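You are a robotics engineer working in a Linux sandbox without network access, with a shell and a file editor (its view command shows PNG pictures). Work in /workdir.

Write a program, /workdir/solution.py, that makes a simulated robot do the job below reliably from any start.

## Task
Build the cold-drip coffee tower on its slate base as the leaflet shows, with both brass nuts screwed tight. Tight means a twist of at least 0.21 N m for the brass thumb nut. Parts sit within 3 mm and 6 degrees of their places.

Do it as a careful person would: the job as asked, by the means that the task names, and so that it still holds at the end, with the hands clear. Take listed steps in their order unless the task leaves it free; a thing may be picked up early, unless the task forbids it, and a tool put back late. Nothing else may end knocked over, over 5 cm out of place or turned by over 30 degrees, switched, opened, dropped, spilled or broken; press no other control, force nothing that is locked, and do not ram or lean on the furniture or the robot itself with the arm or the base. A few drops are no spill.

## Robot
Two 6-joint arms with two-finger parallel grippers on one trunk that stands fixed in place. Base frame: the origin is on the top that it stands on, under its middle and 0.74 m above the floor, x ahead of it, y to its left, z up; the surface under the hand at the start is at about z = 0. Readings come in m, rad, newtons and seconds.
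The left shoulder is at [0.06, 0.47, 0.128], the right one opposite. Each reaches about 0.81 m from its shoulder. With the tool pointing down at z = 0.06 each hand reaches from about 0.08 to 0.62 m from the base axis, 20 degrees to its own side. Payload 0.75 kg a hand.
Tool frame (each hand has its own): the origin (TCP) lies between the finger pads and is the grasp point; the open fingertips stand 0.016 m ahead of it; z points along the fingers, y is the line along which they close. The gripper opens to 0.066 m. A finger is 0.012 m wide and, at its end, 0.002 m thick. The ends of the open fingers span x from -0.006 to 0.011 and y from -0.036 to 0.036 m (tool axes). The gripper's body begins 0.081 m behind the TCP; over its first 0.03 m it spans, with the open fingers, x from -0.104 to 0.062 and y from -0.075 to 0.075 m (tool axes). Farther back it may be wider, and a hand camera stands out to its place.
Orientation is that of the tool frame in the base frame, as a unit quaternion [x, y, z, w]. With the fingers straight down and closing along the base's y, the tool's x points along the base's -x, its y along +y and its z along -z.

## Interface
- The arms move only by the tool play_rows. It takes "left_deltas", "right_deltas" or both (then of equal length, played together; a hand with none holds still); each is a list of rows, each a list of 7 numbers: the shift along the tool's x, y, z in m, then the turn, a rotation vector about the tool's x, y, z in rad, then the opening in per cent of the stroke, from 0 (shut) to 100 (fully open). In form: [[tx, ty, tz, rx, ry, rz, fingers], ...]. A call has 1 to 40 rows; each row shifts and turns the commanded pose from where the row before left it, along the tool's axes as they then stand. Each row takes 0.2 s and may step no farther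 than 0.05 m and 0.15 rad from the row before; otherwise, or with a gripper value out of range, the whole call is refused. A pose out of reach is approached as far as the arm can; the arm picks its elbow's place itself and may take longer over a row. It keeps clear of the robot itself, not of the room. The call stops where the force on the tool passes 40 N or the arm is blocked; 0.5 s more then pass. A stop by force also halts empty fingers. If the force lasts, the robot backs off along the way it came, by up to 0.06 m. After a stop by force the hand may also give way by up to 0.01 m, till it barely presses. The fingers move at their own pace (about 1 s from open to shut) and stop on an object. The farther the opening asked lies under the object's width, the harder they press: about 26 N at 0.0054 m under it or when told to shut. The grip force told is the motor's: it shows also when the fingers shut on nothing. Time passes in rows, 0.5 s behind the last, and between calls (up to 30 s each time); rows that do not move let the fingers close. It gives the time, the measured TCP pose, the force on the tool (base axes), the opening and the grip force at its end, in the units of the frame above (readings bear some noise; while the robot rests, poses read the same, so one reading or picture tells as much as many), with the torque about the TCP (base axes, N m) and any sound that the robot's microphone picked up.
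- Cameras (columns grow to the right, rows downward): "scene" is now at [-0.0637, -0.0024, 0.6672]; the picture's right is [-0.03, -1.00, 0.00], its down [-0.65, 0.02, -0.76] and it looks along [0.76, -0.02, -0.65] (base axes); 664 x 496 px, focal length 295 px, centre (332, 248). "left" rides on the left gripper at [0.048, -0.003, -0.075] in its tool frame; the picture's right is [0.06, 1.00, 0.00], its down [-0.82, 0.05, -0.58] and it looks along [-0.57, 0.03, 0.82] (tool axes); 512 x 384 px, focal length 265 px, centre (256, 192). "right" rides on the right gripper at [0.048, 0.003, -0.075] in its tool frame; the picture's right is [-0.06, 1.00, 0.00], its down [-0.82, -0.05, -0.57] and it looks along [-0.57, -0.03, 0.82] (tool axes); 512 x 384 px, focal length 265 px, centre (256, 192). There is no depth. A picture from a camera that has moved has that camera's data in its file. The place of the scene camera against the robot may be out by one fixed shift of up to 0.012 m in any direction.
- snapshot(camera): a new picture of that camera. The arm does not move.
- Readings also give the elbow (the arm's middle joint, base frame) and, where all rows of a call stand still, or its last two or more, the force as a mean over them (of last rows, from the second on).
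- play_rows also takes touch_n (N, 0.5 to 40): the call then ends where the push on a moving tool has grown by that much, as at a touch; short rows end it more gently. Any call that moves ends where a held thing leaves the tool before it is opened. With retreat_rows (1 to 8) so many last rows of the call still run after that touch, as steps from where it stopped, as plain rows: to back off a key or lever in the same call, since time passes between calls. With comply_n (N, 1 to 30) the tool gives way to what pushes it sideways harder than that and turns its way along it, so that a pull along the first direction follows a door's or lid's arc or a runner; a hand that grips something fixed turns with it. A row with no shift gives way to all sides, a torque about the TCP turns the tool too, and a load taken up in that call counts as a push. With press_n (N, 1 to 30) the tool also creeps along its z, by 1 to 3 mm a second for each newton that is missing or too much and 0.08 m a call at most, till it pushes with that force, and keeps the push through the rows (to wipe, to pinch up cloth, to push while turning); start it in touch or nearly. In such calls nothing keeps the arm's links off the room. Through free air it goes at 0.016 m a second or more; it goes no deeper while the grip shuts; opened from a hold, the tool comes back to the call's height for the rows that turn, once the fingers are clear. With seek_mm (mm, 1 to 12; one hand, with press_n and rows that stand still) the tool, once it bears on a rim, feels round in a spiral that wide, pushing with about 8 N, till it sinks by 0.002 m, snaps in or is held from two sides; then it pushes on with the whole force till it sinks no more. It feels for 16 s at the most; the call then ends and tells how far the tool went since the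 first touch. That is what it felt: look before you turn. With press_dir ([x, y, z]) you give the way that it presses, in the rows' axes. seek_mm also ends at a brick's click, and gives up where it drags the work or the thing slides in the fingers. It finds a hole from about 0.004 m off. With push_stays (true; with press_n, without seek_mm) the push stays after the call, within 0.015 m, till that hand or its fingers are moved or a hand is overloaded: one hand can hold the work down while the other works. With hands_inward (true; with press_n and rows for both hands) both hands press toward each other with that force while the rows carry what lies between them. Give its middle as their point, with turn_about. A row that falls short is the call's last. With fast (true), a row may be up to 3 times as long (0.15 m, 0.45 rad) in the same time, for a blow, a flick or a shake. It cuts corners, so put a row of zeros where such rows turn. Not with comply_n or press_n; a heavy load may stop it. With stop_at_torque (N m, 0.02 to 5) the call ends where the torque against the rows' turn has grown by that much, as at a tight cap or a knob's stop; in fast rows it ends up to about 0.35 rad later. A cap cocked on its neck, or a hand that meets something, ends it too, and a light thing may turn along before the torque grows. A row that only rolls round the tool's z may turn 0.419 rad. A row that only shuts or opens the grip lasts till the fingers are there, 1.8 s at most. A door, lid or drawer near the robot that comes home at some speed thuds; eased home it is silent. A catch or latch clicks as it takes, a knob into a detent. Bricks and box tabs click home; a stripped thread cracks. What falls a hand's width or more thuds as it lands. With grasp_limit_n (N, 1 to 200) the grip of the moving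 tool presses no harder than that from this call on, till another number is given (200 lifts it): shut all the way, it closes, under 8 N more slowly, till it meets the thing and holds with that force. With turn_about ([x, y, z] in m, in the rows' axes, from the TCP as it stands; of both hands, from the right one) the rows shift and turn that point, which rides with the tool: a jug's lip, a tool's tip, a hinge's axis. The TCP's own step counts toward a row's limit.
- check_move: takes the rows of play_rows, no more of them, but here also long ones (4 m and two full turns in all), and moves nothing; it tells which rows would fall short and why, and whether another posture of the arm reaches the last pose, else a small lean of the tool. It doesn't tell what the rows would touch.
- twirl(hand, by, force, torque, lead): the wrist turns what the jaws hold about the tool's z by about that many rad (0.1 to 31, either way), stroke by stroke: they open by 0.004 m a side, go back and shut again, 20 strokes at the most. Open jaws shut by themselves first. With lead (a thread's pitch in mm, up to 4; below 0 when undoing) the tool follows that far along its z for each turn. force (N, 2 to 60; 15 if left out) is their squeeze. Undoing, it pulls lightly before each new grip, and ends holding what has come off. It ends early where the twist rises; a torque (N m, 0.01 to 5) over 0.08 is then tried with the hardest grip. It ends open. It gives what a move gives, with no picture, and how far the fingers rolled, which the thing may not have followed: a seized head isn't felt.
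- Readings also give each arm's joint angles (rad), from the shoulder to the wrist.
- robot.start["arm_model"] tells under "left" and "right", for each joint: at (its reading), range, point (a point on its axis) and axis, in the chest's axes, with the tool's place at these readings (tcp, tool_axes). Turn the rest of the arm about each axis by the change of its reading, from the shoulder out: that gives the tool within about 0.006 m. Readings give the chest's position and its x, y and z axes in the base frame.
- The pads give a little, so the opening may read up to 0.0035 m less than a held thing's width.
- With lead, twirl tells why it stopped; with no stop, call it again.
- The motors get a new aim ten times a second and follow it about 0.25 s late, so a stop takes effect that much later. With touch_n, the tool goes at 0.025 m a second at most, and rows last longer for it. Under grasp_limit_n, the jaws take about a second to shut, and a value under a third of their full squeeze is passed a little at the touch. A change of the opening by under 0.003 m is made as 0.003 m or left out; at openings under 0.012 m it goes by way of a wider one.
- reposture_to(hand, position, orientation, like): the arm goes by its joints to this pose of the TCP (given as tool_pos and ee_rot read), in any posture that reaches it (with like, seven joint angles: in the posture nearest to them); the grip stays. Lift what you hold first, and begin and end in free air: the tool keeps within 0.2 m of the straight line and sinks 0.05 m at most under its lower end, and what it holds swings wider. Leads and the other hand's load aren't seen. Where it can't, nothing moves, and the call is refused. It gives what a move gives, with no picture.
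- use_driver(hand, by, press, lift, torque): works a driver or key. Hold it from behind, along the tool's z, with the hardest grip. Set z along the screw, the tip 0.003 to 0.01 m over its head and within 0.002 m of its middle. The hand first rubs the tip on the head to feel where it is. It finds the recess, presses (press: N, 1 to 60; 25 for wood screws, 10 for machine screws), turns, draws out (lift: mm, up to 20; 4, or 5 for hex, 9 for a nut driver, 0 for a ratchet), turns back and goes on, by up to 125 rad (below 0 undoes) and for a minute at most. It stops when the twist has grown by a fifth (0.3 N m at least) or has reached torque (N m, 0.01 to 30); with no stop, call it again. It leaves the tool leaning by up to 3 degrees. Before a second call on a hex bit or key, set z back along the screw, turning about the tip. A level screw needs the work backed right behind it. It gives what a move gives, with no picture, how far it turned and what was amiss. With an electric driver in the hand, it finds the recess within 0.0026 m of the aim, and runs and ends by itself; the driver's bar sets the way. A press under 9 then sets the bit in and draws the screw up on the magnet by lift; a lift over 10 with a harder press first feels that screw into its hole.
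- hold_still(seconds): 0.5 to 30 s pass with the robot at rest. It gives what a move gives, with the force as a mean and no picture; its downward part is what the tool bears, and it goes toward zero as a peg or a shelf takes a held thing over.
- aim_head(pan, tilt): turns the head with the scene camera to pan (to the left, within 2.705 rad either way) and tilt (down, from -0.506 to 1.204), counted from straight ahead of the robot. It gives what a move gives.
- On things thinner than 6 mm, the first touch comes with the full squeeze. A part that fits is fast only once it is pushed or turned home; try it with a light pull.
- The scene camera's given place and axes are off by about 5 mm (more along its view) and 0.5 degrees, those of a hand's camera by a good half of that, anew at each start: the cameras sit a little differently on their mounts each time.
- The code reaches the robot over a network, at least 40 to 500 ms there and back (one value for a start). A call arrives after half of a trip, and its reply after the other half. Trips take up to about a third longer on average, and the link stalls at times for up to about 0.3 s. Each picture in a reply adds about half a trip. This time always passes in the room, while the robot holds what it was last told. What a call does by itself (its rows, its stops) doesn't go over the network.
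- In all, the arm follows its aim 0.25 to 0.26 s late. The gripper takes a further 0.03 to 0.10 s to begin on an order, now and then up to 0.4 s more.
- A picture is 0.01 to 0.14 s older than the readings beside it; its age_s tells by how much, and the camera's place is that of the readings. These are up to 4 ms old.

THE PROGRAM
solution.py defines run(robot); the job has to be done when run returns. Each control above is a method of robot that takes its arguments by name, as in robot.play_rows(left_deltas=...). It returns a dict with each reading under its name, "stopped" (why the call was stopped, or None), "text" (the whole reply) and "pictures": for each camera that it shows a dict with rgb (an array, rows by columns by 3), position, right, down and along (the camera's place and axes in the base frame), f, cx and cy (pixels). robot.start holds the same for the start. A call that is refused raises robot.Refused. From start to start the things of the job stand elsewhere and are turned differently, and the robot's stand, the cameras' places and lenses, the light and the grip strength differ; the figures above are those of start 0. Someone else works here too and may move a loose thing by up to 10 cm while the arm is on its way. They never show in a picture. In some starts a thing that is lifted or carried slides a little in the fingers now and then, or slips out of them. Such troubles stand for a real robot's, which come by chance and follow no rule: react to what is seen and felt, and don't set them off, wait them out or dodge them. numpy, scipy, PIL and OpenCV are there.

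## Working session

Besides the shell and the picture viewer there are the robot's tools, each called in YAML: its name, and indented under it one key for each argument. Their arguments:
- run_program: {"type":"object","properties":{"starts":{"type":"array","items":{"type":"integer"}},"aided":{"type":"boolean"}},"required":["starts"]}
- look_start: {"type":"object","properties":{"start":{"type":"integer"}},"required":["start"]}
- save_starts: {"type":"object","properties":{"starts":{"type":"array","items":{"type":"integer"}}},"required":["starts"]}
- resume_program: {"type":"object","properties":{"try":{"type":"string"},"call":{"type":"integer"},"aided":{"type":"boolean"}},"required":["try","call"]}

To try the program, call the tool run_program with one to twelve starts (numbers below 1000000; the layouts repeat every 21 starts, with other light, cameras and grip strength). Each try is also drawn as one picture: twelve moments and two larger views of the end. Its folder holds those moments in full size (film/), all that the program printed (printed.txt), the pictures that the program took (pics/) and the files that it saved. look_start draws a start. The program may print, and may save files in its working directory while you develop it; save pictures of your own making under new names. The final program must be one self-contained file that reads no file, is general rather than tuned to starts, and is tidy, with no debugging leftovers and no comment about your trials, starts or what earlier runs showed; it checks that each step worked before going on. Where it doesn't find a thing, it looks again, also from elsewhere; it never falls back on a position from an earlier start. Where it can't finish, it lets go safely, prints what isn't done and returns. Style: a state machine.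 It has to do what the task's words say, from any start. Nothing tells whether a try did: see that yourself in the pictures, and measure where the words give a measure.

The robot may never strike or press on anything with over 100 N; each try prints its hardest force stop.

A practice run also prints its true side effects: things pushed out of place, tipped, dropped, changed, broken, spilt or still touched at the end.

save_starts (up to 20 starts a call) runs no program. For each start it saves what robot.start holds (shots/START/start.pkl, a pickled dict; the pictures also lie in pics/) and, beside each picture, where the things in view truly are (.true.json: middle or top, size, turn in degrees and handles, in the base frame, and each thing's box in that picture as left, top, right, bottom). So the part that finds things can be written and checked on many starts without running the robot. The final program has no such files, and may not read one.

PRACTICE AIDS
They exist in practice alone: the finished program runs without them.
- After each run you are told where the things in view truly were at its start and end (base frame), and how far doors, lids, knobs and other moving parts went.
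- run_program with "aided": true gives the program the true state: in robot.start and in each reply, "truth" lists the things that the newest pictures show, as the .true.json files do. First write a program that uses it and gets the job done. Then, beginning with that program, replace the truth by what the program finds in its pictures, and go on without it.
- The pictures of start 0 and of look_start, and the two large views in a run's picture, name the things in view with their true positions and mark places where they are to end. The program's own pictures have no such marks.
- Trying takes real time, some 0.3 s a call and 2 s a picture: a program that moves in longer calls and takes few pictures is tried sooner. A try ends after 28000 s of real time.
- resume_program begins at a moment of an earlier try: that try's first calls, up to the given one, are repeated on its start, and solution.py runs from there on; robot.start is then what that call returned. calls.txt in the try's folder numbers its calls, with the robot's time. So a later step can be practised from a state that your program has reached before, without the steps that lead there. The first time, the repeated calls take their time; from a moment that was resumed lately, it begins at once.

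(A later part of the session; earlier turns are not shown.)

```bash
cd /workdir && cat src/10_frames.py src/15_kinematics.py src/20_solids.py src/25_things.py
```

```text
import enum
from dataclasses import dataclass
from functools import cache, cached_property

import cv2
import numpy as np
from scipy.spatial import ConvexHull
from scipy.spatial.transform import Rotation

MM = 0.001
DEG = np.pi / 180
UP = np.array([0.0, 0.0, 1.0])


# ---------------------------------------------------------------- frames

def rot_x(a):
    c, s = np.cos(a), np.sin(a)
    return np.array([[1, 0, 0], [0, c, -s], [0, s, c]])


def rot_y(a):
    c, s = np.cos(a), np.sin(a)
    return np.array([[c, 0, s], [0, 1, 0], [-s, 0, c]])


def rot_z(a):
    c, s = np.cos(a), np.sin(a)
    return np.array([[c, -s, 0], [s, c, 0], [0, 0, 1]])


def turn(vector):
    return cv2.Rodrigues(np.array(vector, float))[0]


def turn_vector(matrix):
    return Rotation.from_matrix(matrix).as_rotvec()


def frame(origin=(0, 0, 0), axes=None):
    pose = np.eye(4)
    pose[:3, 3] = origin
    if axes is not None:
        pose[:3, :3] = axes
    return pose


def inverse(pose):
    axes = pose[:3, :3].T
    return frame(-axes @ pose[:3, 3], axes)


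def carry(pose, points):
    return np.asarray(points, float) @ pose[:3, :3].T + pose[:3, 3]


def shifted(pose, shift):
    return frame(pose[:3, 3] + shift, pose[:3, :3])


def nudged(pose, step):
    """The pose shifted by step[:3] and turned about its origin by step[3:], in outer axes."""
    return frame(pose[:3, 3] + step[:3], turn(step[3:6]) @ pose[:3, :3])


def step_between(a, b):
    return np.r_[b[:3, 3] - a[:3, 3], turn_vector(b[:3, :3] @ a[:3, :3].T)]


def norm(vector):
    return float(np.linalg.norm(vector))


def unit(vectors):
    vectors = np.asarray(vectors, float)
    return vectors / np.maximum(np.linalg.norm(vectors, axis=-1, keepdims=True), 1e-12)


def swing(a, b):
    """The shortest turn that takes direction a to direction b."""
    axis = np.cross(a, b)
    angle = np.arctan2(norm(axis), np.dot(a, b))
    return turn(unit(axis) * angle) if norm(axis) > 1e-9 else rot_x(angle)


def angle_between(a, b):
    return np.arctan2(norm(np.cross(a, b)), np.dot(a, b))


def wrap(angle, period=2 * np.pi):
    return (angle + period / 2) % period - period / 2


def heading(vector):
    return np.arctan2(vector[1], vector[0])


def compass(angle):
    return np.array([np.cos(angle), np.sin(angle), 0.0])


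def tool_axes(bearing, lean, roll=0.0):
    """Tool leaning from straight down toward a bearing; at roll 0 its camera is on the near side."""
    return rot_z(bearing) @ rot_y(np.pi - lean) @ rot_z(roll)


# ---------------------------------------------------------------- arm kinematics (in the shoulder's frame)

SHOULDERS = {"left": np.array([0.06, 0.47, 0.128]), "right": np.array([0.06, -0.47, 0.128])}
JOINT_SIGNS = {"left": np.array([-1, 1, 1, -1, 1, -1]), "right": np.ones(6)}
UPPER_ARM = np.array([0.05955, 0, 0.3])
FOREARM = 0.3
HAND_LENGTH = 0.1997
# Narrower than the true ranges: the elbow and the wrist are kept from stretching straight.
JOINT_LOW = np.array([-1.75, -1.3, 0.42, -2.9, 0.22, -3.0])
JOINT_HIGH = np.array([1.75, 1.19, 2.85, 2.9, 2.16, 3.0])


def link_frames(q):
    """The frames that turn with the six joints; the last one lies at the tool's point."""
    waist = rot_z(q[0])
    upper = waist @ rot_y(q[1])
    fore = upper @ rot_y(q[2])
    elbow = upper @ UPPER_ARM
    wrist = elbow + fore[:, 2] * FOREARM
    rolled = fore @ rot_z(q[3])
    bent = rolled @ rot_y(q[4])
    return [frame(axes=waist), frame(axes=upper), frame(elbow, fore), frame(wrist, rolled), frame(wrist, bent),
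            frame(wrist + bent[:, 2] * HAND_LENGTH, bent @ rot_z(q[5]))]


def joint_twists(frames):
    """Columns of [shift of the origin, turn] for one radian of each joint."""
    axes = np.array([link[:3, axis] for link, axis in zip(frames, (2, 1, 1, 2, 1, 2))])
    return np.hstack([np.cross([link[:3, 3] for link in frames], axes), axes]).T


def joint_angles(pose):
    """The angles that give a tool pose with the elbow up, or None beyond the arm's length."""
    wrist = pose[:3, 3] - pose[:3, 2] * HAND_LENGTH
    upper, kink = norm(UPPER_ARM), np.arctan2(UPPER_ARM[0], UPPER_ARM[2])
    cosine = (wrist @ wrist - upper ** 2 - FOREARM ** 2) / (2 * upper * FOREARM)
    if abs(cosine) > 1:
        return None
    bend, waist = np.arccos(cosine), heading(wrist)
    shoulder = (np.arctan2(np.hypot(*wrist[:2]), wrist[2]) - kink
                - np.arctan2(FOREARM * np.sin(bend), upper + FOREARM * cosine))
    rest = (rot_z(waist) @ rot_y(shoulder + bend + kink)).T @ pose[:3, :3]
    return np.array([waist, shoulder, bend + kink, heading(rest[:, 2]),
                     np.arccos(np.clip(rest[2, 2], -1, 1)), np.arctan2(rest[2, 1], -rest[2, 0])])


# ---------------------------------------------------------------- solids
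# Every piece knows its signed distance (for hiding and clearance) and its edges (for fitting).

class Section:
    """Signed distance to a closed polygon, looked up in a fine grid."""
    CELL, MARGIN = 0.25 * MM, 6 * MM

    def __init__(self, polygon):
        self.low = polygon.min(0) - self.MARGIN
        self.high = polygon.max(0) + self.MARGIN
        cols, rows = np.ceil((self.high - self.low) / self.CELL).astype(int) + 1
        mask = np.zeros((rows, cols), np.uint8)
        corners = np.round((polygon - self.low) / self.CELL * 16).astype(np.int32)
        cv2.fillPoly(mask, [corners], 1, shift=4)
        outside = cv2.distanceTransform(1 - mask, cv2.DIST_L2, cv2.DIST_MASK_PRECISE)
        inside = cv2.distanceTransform(mask, cv2.DIST_L2, cv2.DIST_MASK_PRECISE)
        self.grid = (outside - inside + mask) * self.CELL

    def distance(self, u, v):
        cu, cv = np.clip(u, self.low[0], self.high[0]), np.clip(v, self.low[1], self.high[1])
        cols = ((cu - self.low[0]) / self.CELL + 0.5).astype(int)
        rows = ((cv - self.low[1]) / self.CELL + 0.5).astype(int)
        near = self.grid[rows, cols]
        beyond = np.hypot(u - cu, v - cv)
        return np.where(beyond > 0, np.hypot(near, beyond + self.MARGIN / 2), near)


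def edge_samples(starts, ends, normals_a, normals_b, spacing=3 * MM):
    """Rows of [point, direction, one face's normal, the other's, length] along straight edges."""
    lengths = np.linalg.norm(ends - starts, axis=1)
    counts = np.where(lengths > 1e-6, np.ceil(lengths / spacing), 0).astype(int)
    edge = np.repeat(np.arange(len(counts)), counts)
    share = (np.arange(len(edge)) - np.repeat(np.cumsum(counts) - counts, counts) + 0.5) / counts[edge]
    points = starts[edge] + (ends - starts)[edge] * share[:, None]
    return np.column_stack([points, unit(ends - starts)[edge], normals_a[edge], normals_b[edge],
                            lengths[edge] / counts[edge]])


def loft_edges(rings, spacing=3 * MM):
    """Edges of the skin over closed anticlockwise rings, from the bottom face to the top face."""
    ahead = np.roll(rings, -1, axis=1)
    faces = unit(np.cross(ahead[1:] - rings[:-1], rings[1:] - ahead[:-1]))
    cap = np.zeros_like(faces[:1]) + UP
    skin = np.concatenate([-cap, faces, cap])
    around = (rings, ahead, skin[:-1], skin[1:])
    upward = (rings[:-1], rings[1:], faces, np.roll(faces, 1, axis=1))
    return np.vstack([edge_samples(*(a.reshape(-1, 3) for a in group), spacing) for group in (around, upward)])


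def circle(radius, centre=(0, 0), corners=48):
    angles = np.arange(corners) * 2 * np.pi / corners
    return np.column_stack([np.cos(angles), np.sin(angles)]) * radius + centre


def rectangle(half_x, half_y, centre=(0, 0)):
    return np.array([[-1, -1], [1, -1], [1, 1], [-1, 1]]) * (half_x, half_y) + np.array(centre, float)


def at_height(outline, z):
    return np.column_stack([outline, np.full(len(outline), z)])


class Turned:
    """A round piece; its profile (radius, height in mm) runs from the bottom face to the top face."""

    def __init__(self, profile, centre=(0, 0)):
        self.profile = np.array(profile, float) * MM
        self.centre = np.array(centre, float) * MM
        self.section = Section(np.vstack([self.profile, self.profile[::-1] * (-1, 1)]))
        self.rings = np.array([at_height(circle(r, self.centre), z) for r, z in self.profile])
        self.edges = loft_edges(self.rings)

    def distance(self, points):
        radius = np.hypot(points[:, 0] - self.centre[0], points[:, 1] - self.centre[1])
        return self.section.distance(radius, points[:, 2])


class Slab:
    """An anticlockwise outline drawn out between two heights (mm)."""

    def __init__(self, outline, bottom, top):
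        outline = np.array(outline, float) * MM
        self.middle, self.half = (top + bottom) / 2 * MM, (top - bottom) / 2 * MM
        self.section = Section(outline)
        self.rings = np.array([at_height(outline, bottom * MM), at_height(outline, top * MM)])
        self.edges = loft_edges(self.rings)

    def distance(self, points):
        across = self.section.distance(points[:, 0], points[:, 1])
        along = np.abs(points[:, 2] - self.middle) - self.half
        return np.hypot(np.maximum(across, 0), np.maximum(along, 0)) + np.minimum(np.maximum(across, along), 0)


class Block:
    """The convex hull of some corners (mm). Of its edges only the given lines are fitted."""

    def __init__(self, corners, lines=()):
        corners = np.array(corners, float) * MM
        self.planes = np.unique(ConvexHull(corners).equations.round(5), axis=0)
        self.rings = corners[None]
        starts, ends = np.reshape(lines, (-1, 2, 3)).transpose(1, 0, 2) * MM
        self.edges = edge_samples(starts, ends, starts * 0 + UP, starts * 0 - UP, 1.5 * MM)

    def distance(self, points):
        return (points @ self.planes[:, :3].T + self.planes[:, 3]).max(1)


def box(low, high):
    return Block([(x, y, z) for x in (low[0], high[0]) for y in (low[1], high[1]) for z in (low[2], high[2])])


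class Solid:
    """Pieces put together, less the holes cut into them."""
    CREASE = np.cos(42 * DEG)

    def __init__(self, pieces, holes=(), halo=0.5 * MM):
        self.pieces, self.holes, self.halo = pieces, holes, halo
        self.corners = np.vstack([piece.rings.reshape(-1, 3) for piece in pieces])
        self.centre = (self.corners.min(0) + self.corners.max(0)) / 2
        self.radius = np.linalg.norm(self.corners - self.centre, axis=1).max()
        edges = np.vstack([piece.edges for piece in pieces] + [self.hole_edges(hole) for hole in holes])
        self.edges = edges[np.abs(self.distance(edges[:, :3])) < 0.5 * MM]
        self.creased = (self.edges[:, 6:9] * self.edges[:, 9:12]).sum(1) < self.CREASE

    @staticmethod
    def hole_edges(hole):
        edges = hole.edges.copy()
        for normal in (edges[:, 6:9], edges[:, 9:12]):
            normal[:, :2] *= -1
        return edges

    def distance(self, points):
        near = np.min([piece.distance(points) for piece in self.pieces], axis=0)
        for hole in self.holes:
            near = np.maximum(near, -hole.distance(points))
        return near

    @cache
    def skin(self, spacing):
        """Points all over the surface, about that far apart."""
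        low, high = self.corners.min(0) - spacing / 2, self.corners.max(0) + spacing / 2
        counts = np.ceil((high - low) / spacing).astype(int) + 1
        points = np.stack(np.meshgrid(*map(np.linspace, low, high, counts)), -1).reshape(-1, 3)
        points = points[np.abs(self.distance(points) - 0.4 * spacing) < 0.6 * spacing]
        for _ in range(4):
            slope = [self.distance(points + nudge) - self.distance(points - nudge) for nudge in np.eye(3) * 0.5 * MM]
            points = points - unit(np.transpose(slope)) * self.distance(points)[:, None]
        return points

    def outline(self, eye):
        """The edge samples that would show from a point, and which of them border on what lies behind."""
        sight = eye - self.edges[:, :3]
        front_a = (sight * self.edges[:, 6:9]).sum(1) > 0
        front_b = (sight * self.edges[:, 9:12]).sum(1) > 0
        shows = (front_a != front_b) | (self.creased & front_a)
        return self.edges[shows], (front_a != front_b)[shows]

    def hides(self, points, eye, margin=-0.3 * MM):
        """Which points have this solid between them and the eye."""
        length = np.linalg.norm(eye - points, axis=1)
        rays = (eye - points) / length[:, None]
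        nearest = ((self.centre - points) * rays).sum(1)
        chord = (self.radius + margin) ** 2 - ((self.centre - points) ** 2).sum(1) + nearest ** 2
        half = np.sqrt(np.maximum(chord, 0))
        along, end = np.maximum(nearest - half, 1.2 * MM), np.minimum(nearest + half, length - 12 * MM)
        hidden = np.zeros(len(points), bool)
        live = np.flatnonzero(along < end)
        while len(live):
            gap = self.distance(points[live] + rays[live] * along[live, None]) - margin
            hidden[live] = gap < 0
            along[live] += np.maximum(gap, 1.5 * MM)
            live = live[(gap >= 0) & (along[live] < end[live])]
        return hidden


# ---------------------------------------------------------------- the hand and the things (mm)

def finger(side):
    """One finger in the tool's frame with the jaws shut."""
    near_tip, far_tip, outer_tip = (8.3, 0, 15.8), (-1.5, 0, 15.9), (8.3, 1.55, 15.8)
    far_inner, near_outer = (-18.2, 4.67, -30), (15.3, 18, -20)
    corners = [near_tip, far_tip, outer_tip, (-1.5, 1.55, 15.9), far_inner, near_outer, (-14.4, 18, -20),
               (19, 5, -38), (19, 24, -38), (-26.9, 7, -55), (-26.9, 24, -55), (19, 7, -55), (19, 24, -55)]
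    lines = [(near_tip, far_tip), (far_tip, far_inner), (outer_tip, near_outer)]
    flip = np.array([1, side, 1])
    return Solid([Block(corners * flip, lines * flip), box(*(((-22, 7, -75), (25, 25, -36)) * flip))], halo=1.2 * MM)


def shelf(boss, middle, ends):
    cap, neck = np.linspace(-np.pi / 2, np.pi / 2, 17), np.arcsin(16 / boss)
    bulge = np.linspace(neck, np.pi - neck, 19)
    half = np.vstack([np.column_stack([POST_X + 16 * np.cos(cap), 16 * np.sin(cap)]),
                      np.column_stack([np.cos(bulge), np.sin(bulge)]) * boss])
    holes = [Turned([(r, 0.3), (r, 9.7)], (x, 0)) for x, r in ((0, middle), (-POST_X, ends), (POST_X, ends))]
    return Solid([Slab(np.vstack([half, -half]), 0.3, 9.7)], holes)


def ring_seat(x, y, outer, top):
    return Turned([(outer - 4, 8), (outer, 8), (outer, top), (outer - 4, top), (outer - 4, 8)], (x, y))


def turned(*profile):
    return Solid([Turned(profile)])


FINGERS = {side: finger(side) for side in (1, -1)}
GRIPPER = Solid([box((-25, -72, -100), (25, 72, -71)), box((-26, -26, -222), (26, 26, -100)),
                 box((-104, -23, -134), (-26, 23, -90)), box((38, -13, -92), (62, 13, -72))])

POST_X = 65.0
BASE = Solid([Slab(rectangle(94.8, 59.7), 0.2, 24.7)],
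             [Turned([(28.7, 19.3), (28.7, 24.7)])]
             + [Slab(rectangle(7.4, 7.4, (x, 0)), 4, 24.7) for x in (-POST_X, POST_X)])
FRAME_BOARD = Solid([Slab(rectangle(139.6, 129.5), 0, 7.8)]
                    + [Slab(rectangle(half, 3.8, centre), 7.8, 15.6) for half, centre in
                       ((72.5, (52, 42)), (72.5, (52, -42)), (40, (-81, -5)), (40, (-81, -65)))])
GLASS_BOARD = Solid([Slab(rectangle(139.6, 129.5), 0, 8)]
                    + [ring_seat(*seat) for seat in
                       ((-98, -5, 22, 28), (0, -5, 25.1, 40.8), (98, -5, 16.9, 37), (0, 85, 28.7, 40.7),
                        (98, 85, 14.1, 21.2), (-98, -90, 21.3, 16), (98, -90, 22, 14.6))])
LEAFLET = Solid([Block([(x, y, z) for x in (-210, 210) for y, z in ((-97, 0), (97, 0), (30, 265), (20, 265))])])

POST = Solid([Slab(rectangle(6.9, 6.9), -19, 0), Slab(rectangle(9.8, 9.8), 0, 99.5),
              Turned([(7.3, 99.5), (7.3, 179.5), (3.5, 179.5), (3.5, 201), (2, 203)])])
WIDE_SHELF = shelf(33, 25.2, 8.6)
NARROW_SHELF = shelf(23, 13.2, 5)
CARAFE = turned((26, 0), (28, 2), (28, 40), (26, 48), (22, 56), (22, 63), (19, 63), (19, 4))
FUNNEL = turned((8, 0), (17, 12), (17, 20), (26, 20), (26, 30), (22.5, 30), (3, 8))
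BEAKER = turned((21, 0), (24, 4), (24, 34), (29, 34), (29, 46), (21.5, 46), (21.5, 4))
SIEVE = turned((17, 0), (20, 4), (20, 32), (25, 32), (25, 40), (17.5, 40), (17.5, 4))
SPREADER = turned((14, 0), (16.5, 3), (16.5, 7), (22, 7), (22, 10), (7, 12), (7, 25))
NUT = turned((4, 10), (4, 0), (7.5, 0), (7.5, 5), (13.7, 5), (13.7, 17), (1, 18.5))
DRIPPER = turned((1.4, 0), (3.2, 10), (8, 12), (11, 15), (12, 19), (12, 28), (18, 28), (18, 44), (10.5, 44), (10.5, 30))
GLOBE = turned((8, 0), (9.5, 2), (9.5, 12), (20, 16), (26, 24), (28, 34), (28, 42), (26, 52), (21, 61), (21, 68), (18.5, 68), (18.5, 20))
STOPPER = turned((15, 0), (17.5, 3), (17.5, 6), (22, 6), (22, 9), (7, 13), (7, 25))
```

```bash
cd /workdir && cat src/30_fitting.py src/35_scene.py src/40_arm.py
```

```text
# ---------------------------------------------------------------- edges in pictures

class View:
    """One picture, prepared for finding edges. Solids are given to it in the camera's frame."""
    TONES = np.array([[0.33, 0.34, 0.33], [1.3, -1.3, 0], [0.55, 0.55, -1.1]], np.float32)
    CLEAR_EDGE = 0.025

    def __init__(self, picture, camera):
        self.rgb, self.camera, self.screens = picture["rgb"], camera, []
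        self.focal = picture["f"]
        self.centre = np.array([picture["cx"], picture["cy"]]) - 0.5
        self.size = np.array(self.rgb.shape[1::-1])
        smooth = cv2.GaussianBlur(self.rgb.astype(np.float32), (0, 0), 0.7)
        self.light = cv2.GaussianBlur(smooth.mean(2), (0, 0), 4) + 25
        self.slopes = [cv2.Sobel(smooth @ self.TONES.T, cv2.CV_32F, dx, 1 - dx, scale=1 / 8) for dx in (1, 0)]

    def project(self, points):
        return points[..., :2] / np.maximum(points[..., 2:], 1e-3) * self.focal + self.centre

    def ray(self, pixels):
        flat = (np.asarray(pixels, float) - self.centre) / self.focal
        return unit(np.concatenate([flat, np.ones_like(flat[..., :1])], axis=-1))

    def contains(self, points, border=3):
        pixels = self.project(points)
        return (points[:, 2] > 0.015) & (pixels > border).all(1) & (pixels < self.size - 1 - border).all(1)

    @staticmethod
    def squareness(gx, gy, nx, ny):
        across = np.sqrt(np.square(gx * nx + gy * ny).sum(2))
        along = np.sqrt(np.square(gx * ny - gy * nx).sum(2))
        return np.maximum(across - 0.7 * along, 0)

    def edge_strength(self, pixels, normals):
        """How clearly an edge runs square to the normals at these pixels (samples by places)."""
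        grid = pixels.astype(np.float32)
        gx, gy = (cv2.remap(slope, grid, None, cv2.INTER_LINEAR) for slope in self.slopes)
        nx, ny = (normals[:, k, None, None].astype(np.float32) for k in (0, 1))
        light = cv2.remap(self.light, grid, None, cv2.INTER_LINEAR, borderMode=cv2.BORDER_REPLICATE)
        return self.squareness(gx, gy, nx, ny) / light.mean(1, keepdims=True)

    @cached_property
    def edge_maps(self):
        """For eight directions of the normal, how clear an edge lies near each pixel."""
        maps = []
        for angle in np.arange(8, dtype=np.float32) * np.float32(np.pi / 8):
            strength = np.square(self.squareness(*self.slopes, np.cos(angle), np.sin(angle)) / self.light)
            clear = cv2.dilate(strength / (strength + self.CLEAR_EDGE ** 2), np.ones((3, 3), np.uint8))
            maps.append((cv2.GaussianBlur(clear, (0, 0), 1) * 255).astype(np.uint8))
        return np.pad(maps, ((0, 0), (SLIDE_LIMIT, SLIDE_LIMIT), (SLIDE_LIMIT, SLIDE_LIMIT)))

    def best_slide(self, pixels, normals, lengths, reach):
        """The shift, up to reach pixels, that lays most of these edge samples on edges, and that share."""
        reach = int(min(reach, SLIDE_LIMIT))
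        corners = np.round(np.clip(pixels, 0, self.size - 1)).astype(int) + SLIDE_LIMIT - reach
        directions = np.round(np.arctan2(normals[:, 1], normals[:, 0]) / (np.pi / 8)).astype(int) % 8
        side = 2 * reach + 1
        scores = np.zeros((side, side), np.float32)
        for (col, row), direction, length in zip(corners, directions, lengths.astype(np.float32)):
            scores += self.edge_maps[direction, row:row + side, col:col + side] * length
        span = np.square(np.arange(-reach, reach + 1) / reach)
        scores = (scores + 1) * (1 - 0.05 * np.add.outer(span, span))
        row, col = np.unravel_index(scores.argmax(), scores.shape)
        return np.array([col, row]) - reach, scores[row, col] / 255 / (lengths.sum() + 10)


SLIDE_LIMIT = 48


def unhidden(points, screens):
    """Indices of the points (camera's frame) that none of the screens (solid, pose) stands before."""
    keep = np.arange(len(points))
    for solid, pose in screens:
        back = inverse(pose)
        keep = keep[~solid.hides(carry(back, points[keep]), back[:3, 3], solid.halo)]
    return keep


class Trace:
    """The edges of a solid that show in a view."""

    def __init__(self, view, solid, pose, screens=()):
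        self.view = view
        eye = inverse(pose)[:3, 3]
        edges, border = solid.outline(eye)
        points = carry(pose, edges[:, :3])
        keep = np.flatnonzero(view.contains(points))
        keep = keep[~solid.hides(edges[keep, :3], eye)]
        keep = keep[unhidden(points[keep], screens)]
        self.edges, self.border = edges[keep], border[keep]
        self.place(pose)

    def place(self, pose):
        self.points = carry(pose, self.edges[:, :3])
        self.pixels = self.view.project(self.points)
        reach = self.edges[:, 3:6] @ pose[:3, :3].T * self.edges[:, 12:]
        run = self.view.project(self.points + reach) - self.pixels
        self.lengths = np.minimum(np.linalg.norm(run, axis=1), 8) * np.where(self.border, 1, 0.6)
        self.normals = unit(run)[:, ::-1] * (1, -1)

    def peaks(self, reach):
        """Offsets and weights of the edges found along each sample's normal."""
        steps = np.arange(-reach - 1, reach + 2, dtype=float)
        if not len(self.edges):
            return np.zeros((0, len(steps) - 2)), np.zeros((0, len(steps) - 2))
        places = self.pixels[:, None] + self.normals[:, None] * steps[:, None]
        strength = self.view.edge_strength(places, self.normals)
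        before, here, after = strength[:, :-2], strength[:, 1:-1], strength[:, 2:]
        peak = (here > before) & (here >= after)
        offsets = steps[1:-1] + np.where(peak, 0.5 * (after - before) / (2 * here - before - after + 1e-9), 0)
        return offsets, peak * here ** 2 / (here ** 2 + View.CLEAR_EDGE ** 2)

    def gearing(self):
        """Pixels along the normal for each unit of shift and turn in the camera's frame."""
        depth = self.points[:, 2:]
        push = np.column_stack([self.normals, -(self.normals * self.points[:, :2] / depth).sum(1)])
        push *= self.view.focal / depth
        return np.hstack([push, np.cross(self.points, push)])

    @property
    def length(self):
        return float(self.lengths.sum())

    @cached_property
    def support(self):
        """The share of the traced length that has an edge on it."""
        offsets, weights = self.peaks(2)
        found = (weights * np.exp(-0.5 * (offsets / 1.1) ** 2)).max(1, initial=0)
        return float(found @ self.lengths / (self.length + 5))


# ---------------------------------------------------------------- the scene: a Kalman filter over a tree of frames

def spread(shift, tilt):
    """Standard deviations of six unknowns from millimetres and degrees (one value or three each)."""
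    return np.r_[np.ones(3) * shift * MM, np.ones(3) * tilt * DEG]


def adjoint(axes, origin):
    """Takes a shift and a turn about origin, given in these axes, to a twist about the outer origin."""
    matrix = np.zeros((6, 6))
    matrix[:3, :3] = matrix[3:, 3:] = axes
    matrix[:3, 3:] = np.cross(origin, axes.T).T
    return matrix


class Body:
    """A frame that hangs on a parent. With a slot, six unknowns shift and turn it in the parent's axes."""

    def __init__(self, parent=None, local=None, solid=None):
        self.parent, self.solid, self.slot = parent, solid, None
        self.local = np.eye(4) if local is None else local

    @property
    def outer(self):
        return np.eye(4) if self.parent is None else self.parent.pose

    @property
    def pose(self):
        return self.outer @ self.local

    @property
    def centre(self):
        return carry(self.pose, self.solid.centre)

    def lineage(self):
        return [self] + (self.parent.lineage() if self.parent else [])

    def twists(self):
        return adjoint(self.outer[:3, :3], self.pose[:3, 3])

    def correct(self, step):
        self.local = nudged(self.local, step)


class Linkage(Body):
    """An arm's joints. Its unknowns (local) are what the true angles have over the read ones."""

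    def __init__(self, parent):
        super().__init__(parent, np.zeros(6))
        self.angles = np.zeros(6)

    def frames(self, angles):
        outer = self.outer
        return [outer @ link for link in link_frames(angles + self.local)]

    @property
    def pose(self):
        return self.frames(self.angles)[-1]

    def twists(self):
        return joint_twists(self.frames(self.angles))

    def correct(self, step):
        self.local = self.local + step


class Scene:
    """All bodies with unknowns and their joint covariance; pictures pull them into place."""
    SHARP = 0.7

    def __init__(self):
        self.bodies = []
        self.covariance = np.zeros((0, 0))

    def add(self, body, doubt):
        body.slot = np.arange(6) + len(self.covariance)
        self.bodies.append(body)
        self.covariance = np.pad(self.covariance, (0, 6))
        self.loosen(body, doubt)
        return body

    def loosen(self, body, doubt):
        self.covariance[body.slot, body.slot] += np.square(doubt)

    def put(self, body, parent, pose, doubt):
        """Hangs a body on a parent at this pose and forgets what was known about it."""
        body.parent = parent
        body.local = inverse(body.outer) @ pose
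        self.covariance[body.slot] = 0
        self.covariance[:, body.slot] = 0
        self.loosen(body, doubt)

    def memory(self):
        return [(body.parent, body.local) for body in self.bodies], self.covariance.copy()

    def recall(self, memory):
        for body, (parent, local) in zip(self.bodies, memory[0]):
            body.parent, body.local = parent, local
        self.covariance = memory[1].copy()

    @staticmethod
    def traces(views, bodies, others=()):
        """For each view and body, the edges that show past the view's screens and all the other bodies."""
        poses = {body: body.pose for body in (*bodies, *others)}
        found = {}
        for view in views:
            back = inverse(view.camera.pose)
            placed = {body: back @ pose for body, pose in poses.items()}
            centres = np.array([carry(pose, body.solid.centre) for body, pose in placed.items()])
            ranges, radii = np.linalg.norm(centres, axis=1), np.array([body.solid.radius for body in placed])
            widths = np.where(radii < ranges, np.arcsin(np.minimum(radii / ranges, 1)), np.pi)
            for k, body in enumerate(bodies):
                apart = np.arccos(np.clip(unit(centres) @ unit(centres[k]), -1, 1))
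                before = (apart < widths + widths[k]) & (ranges - radii < ranges[k] + radii[k])
                screens = [(other.solid, pose) for (other, pose), near in zip(placed.items(), before)
                           if near and other is not body]
                found[view, body] = Trace(view, body.solid, placed[body], view.screens + screens)
        return found

    def gearing(self, traces):
        """The unknowns that move the traces, and the pixels that each moves each sample by."""
        chains = {(view, body): [(link, 1) for link in body.lineage()] + [(link, -1) for link in view.camera.lineage()]
                  for view, body in traces}
        used = {link for chain in chains.values() for link, _ in chain}
        twists = {link: link.twists() for link in self.bodies if link in used}
        backs = {view: inverse(view.camera.pose) for view in {view for view, _ in traces}}
        rows = []
        for (view, body), trace in traces.items():
            motion = np.zeros((6, len(self.covariance)))
            for link, sign in chains[view, body]:
                if link in twists:
                    motion[:, link.slot] += sign * twists[link]
            rows.append(trace.gearing() @ (adjoint(backs[view][:3, :3], backs[view][:3, 3]) @ motion))
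        active = np.concatenate([link.slot for link in twists])
        return active, np.vstack(rows)[:, active]

    def correct(self, step):
        for body in self.bodies:
            if step[body.slot].any():
                body.correct(step[body.slot])

    def fit(self, views, bodies, others=(), slide=0, rolls=(0,), reaches=(7, 4, 2)):
        """Lays the bodies' edges on the pictures' and returns the traces.

        With slide, each picture is first searched that many pixels round, at these rolls.
        """
        total = np.zeros(len(self.covariance))
        for reach in (0,) * bool(slide) + tuple(reaches):
            traces = self.traces(views, bodies, others)
            active, gearing = self.gearing(traces)
            prior = self.covariance[np.ix_(active, active)]
            lengths = np.concatenate([trace.lengths for trace in traces.values()])
            if reach:
                offsets, weights = map(np.vstack, zip(*(trace.peaks(reach + 2) for trace in traces.values())))
                doubt = np.sqrt(((gearing @ prior) * gearing).sum(1).clip(0) + self.SHARP ** 2)
                blurs = [np.minimum(doubt, blur) for blur in np.geomspace(reach / 2, max(reach / 5, self.SHARP), 5)]
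            else:
                offsets, weights, blurs = self.slid(views, traces, slide, rolls)[:, None], 1.0, [lengths * 0 + 3]
            change = np.zeros(len(active))
            for blur in blurs:
                miss = (offsets - (gearing @ change)[:, None]) / blur[:, None] * bool(reach)
                belief = weights * np.exp(-0.5 * miss ** 2)
                sure = belief.sum(1)
                targets = (belief * offsets).sum(1) / (sure + 1e-9) + gearing @ total[active]
                weighted = gearing.T * (sure / (sure + 0.2) * lengths / 10 / blur ** 2)
                information = weighted @ gearing
                system = np.eye(len(active)) + information @ prior
                pull = np.linalg.solve(system, weighted @ targets)
                change = prior @ pull - total[active]
            step = self.covariance[:, active] @ pull - total
            self.correct(step)
            total += step
        gained = self.covariance[:, active] @ np.linalg.solve(system, information) @ self.covariance[active]
        self.covariance -= (gained + gained.T) / 2
        for (view, body), trace in traces.items():
            trace.place(inverse(view.camera.pose) @ body.pose)
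        return traces

    @staticmethod
    def slid(views, traces, reach, rolls):
        """Each sample's move along its normal under the best roll and shift of its whole picture."""
        moves = []
        for view in views:
            own = [trace for (seen_in, _), trace in traces.items() if seen_in is view]
            pixels, normals = np.vstack([t.pixels for t in own]), np.vstack([t.normals for t in own])
            lengths = np.concatenate([t.lengths for t in own])
            middle = lengths @ pixels / (lengths.sum() + 1e-9)
            options = []
            for roll in rolls:
                spin = rot_z(roll * DEG)[:2, :2]
                rolled = (pixels - middle) @ spin + middle
                shift, score = view.best_slide(rolled, normals @ spin, lengths, reach)
                options.append((score, ((rolled + shift - pixels) * normals).sum(1)))
            moves.append(max(options, key=lambda option: option[0])[1])
        return np.concatenate(moves)


# ---------------------------------------------------------------- one arm

FULL_OPEN = 66 * MM


def camera_pose(picture):
    left, _, right = np.linalg.svd(np.column_stack([picture["right"], picture["down"], picture["along"]]))
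    return frame(picture["position"], left @ right)


class Arm:
    """Moves one hand in true coordinates. The scene learns how these differ from the readings.

    Friction leaves each joint short of its command, so commands lead by that much in the way it moves.
    """
    DRAG = np.array([2.5, 12.5, 6.0, 3.0, 3.0, 3.0]) / 1000
    LEVER = np.array([0.55, 0.55, 0.42, 0.2, 0.22, 0.12])

    def __init__(self, robot, side, scene):
        self.robot, self.side, self.scene = robot, side, scene
        self.shoulder = scene.add(Body(None, frame(SHOULDERS[side])), spread(5, (0.4, 0.4, 0)))
        self.joints = scene.add(Linkage(self.shoulder), np.array([1.0, 0.6, 0.6, 3.5, 2.5, 3.5]) * DEG)
        self.tool = scene.add(Body(self.joints, solid=GRIPPER), spread(0, 0))
        self.fingers = {side: Body(self.tool, solid=solid) for side, solid in FINGERS.items()}
        self.read(robot.start)
        mount = inverse(self.pose) @ camera_pose(robot.start["pictures"][side])
        self.camera = scene.add(Body(self.tool, mount), spread(2.5, 0.25))
        self.lead = np.zeros(6)
        self.opening = FULL_OPEN

    def read(self, reply):
        self.reply = reply
        angles = np.delete(reply[self.side + "_joint angles"], 2) * JOINT_SIGNS[self.side]
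        frames = link_frames(angles)
        twists, point = joint_twists(frames), frames[-1][:3, 3]
        gearing = twists[:3] + np.cross(twists[3:].T, point).T
        miss = reply[self.side + "_tool_pos"] - SHOULDERS[self.side] - point
        self.joints.angles = angles + gearing.T @ np.linalg.solve(gearing @ gearing.T + 0.01 * np.eye(3), miss)
        self.width = reply[self.side + "_gripper_width"]
        for side, body in self.fingers.items():
            body.local = frame((0, side * self.width / 2, 0))

    @property
    def angles(self):
        return self.joints.angles

    @property
    def pose(self):
        return self.tool.pose

    def pose_at(self, angles):
        return self.joints.frames(angles)[-1] @ self.tool.local

    def solve(self, pose, spare=-0.03):
        """The joint readings that go with a true tool pose, or None without that much room to the limits."""
        angles = joint_angles(inverse(self.shoulder.local) @ pose @ inverse(self.tool.local))
        if angles is None:
            return None
        angles = angles - self.joints.local
        return angles if (angles > JOINT_LOW + spare).all() and (angles < JOINT_HIGH - spare).all() else None

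    def straight(self, start, end, step):
        """Joint readings along a straight line, without its start; None where it leaves the arm's reach."""
        change = step_between(start, end)
        count = max(1, int(np.ceil(max(norm(change[:3]), 0.2 * norm(change[3:])) / step)))
        path = [self.solve(nudged(start, change * (k + 1) / count)) for k in range(count)]
        return None if any(angles is None for angles in path) else path

    def play(self, rows, **options):
        """Plays rows and tells whether they all ran."""
        for first in range(0, len(rows), 40):
            self.read(self.robot.play_rows(**{self.side + "_deltas": rows[first:first + 40]}, **options))
            if self.reply["stopped"] or "out of reach" in self.reply["text"]:
                return False
        return True

    def rows_between(self, start, end):
        before, after = link_frames(start)[-1], link_frames(end)[-1]
        change = inverse(before) @ after
        shift, spin = change[:3, 3], turn_vector(change[:3, :3])
        if norm(shift) > 0.048 or norm(spin) > 0.145:
            middle = (start + end) / 2
            return self.rows_between(start, middle) + self.rows_between(middle, end)
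        return [[*map(float, shift), *map(float, spin), float(100 * self.opening / FULL_OPEN)]]

    def follow(self, path, **options):
        """Goes through joint readings, one row each if they are close enough."""
        rows, last, command = [], self.angles, self.angles + self.lead
        for angles in path:
            moving = np.abs(angles - last) * self.LEVER > 0.15 * MM
            self.lead = np.where(moving, self.DRAG * np.sign(angles - last), self.lead)
            last = np.where(moving, angles, last)
            rows += self.rows_between(command, last + self.lead)
            command = last + self.lead
        return self.play(rows + self.rows_between(command, command), **options)

    def grip(self, opening, **options):
        self.opening = min(opening, FULL_OPEN)
        self.play(self.rows_between(self.angles, self.angles) * 3, **options)

    def view(self):
        """A new picture. The hand's small stray from its calibration is unknown again."""
        reply = self.robot.snapshot(camera=self.side)
        self.scene.put(self.tool, self.joints, self.joints.pose, spread(0.35, 0.08))
        return View(reply["pictures"][self.side], self.camera)
```

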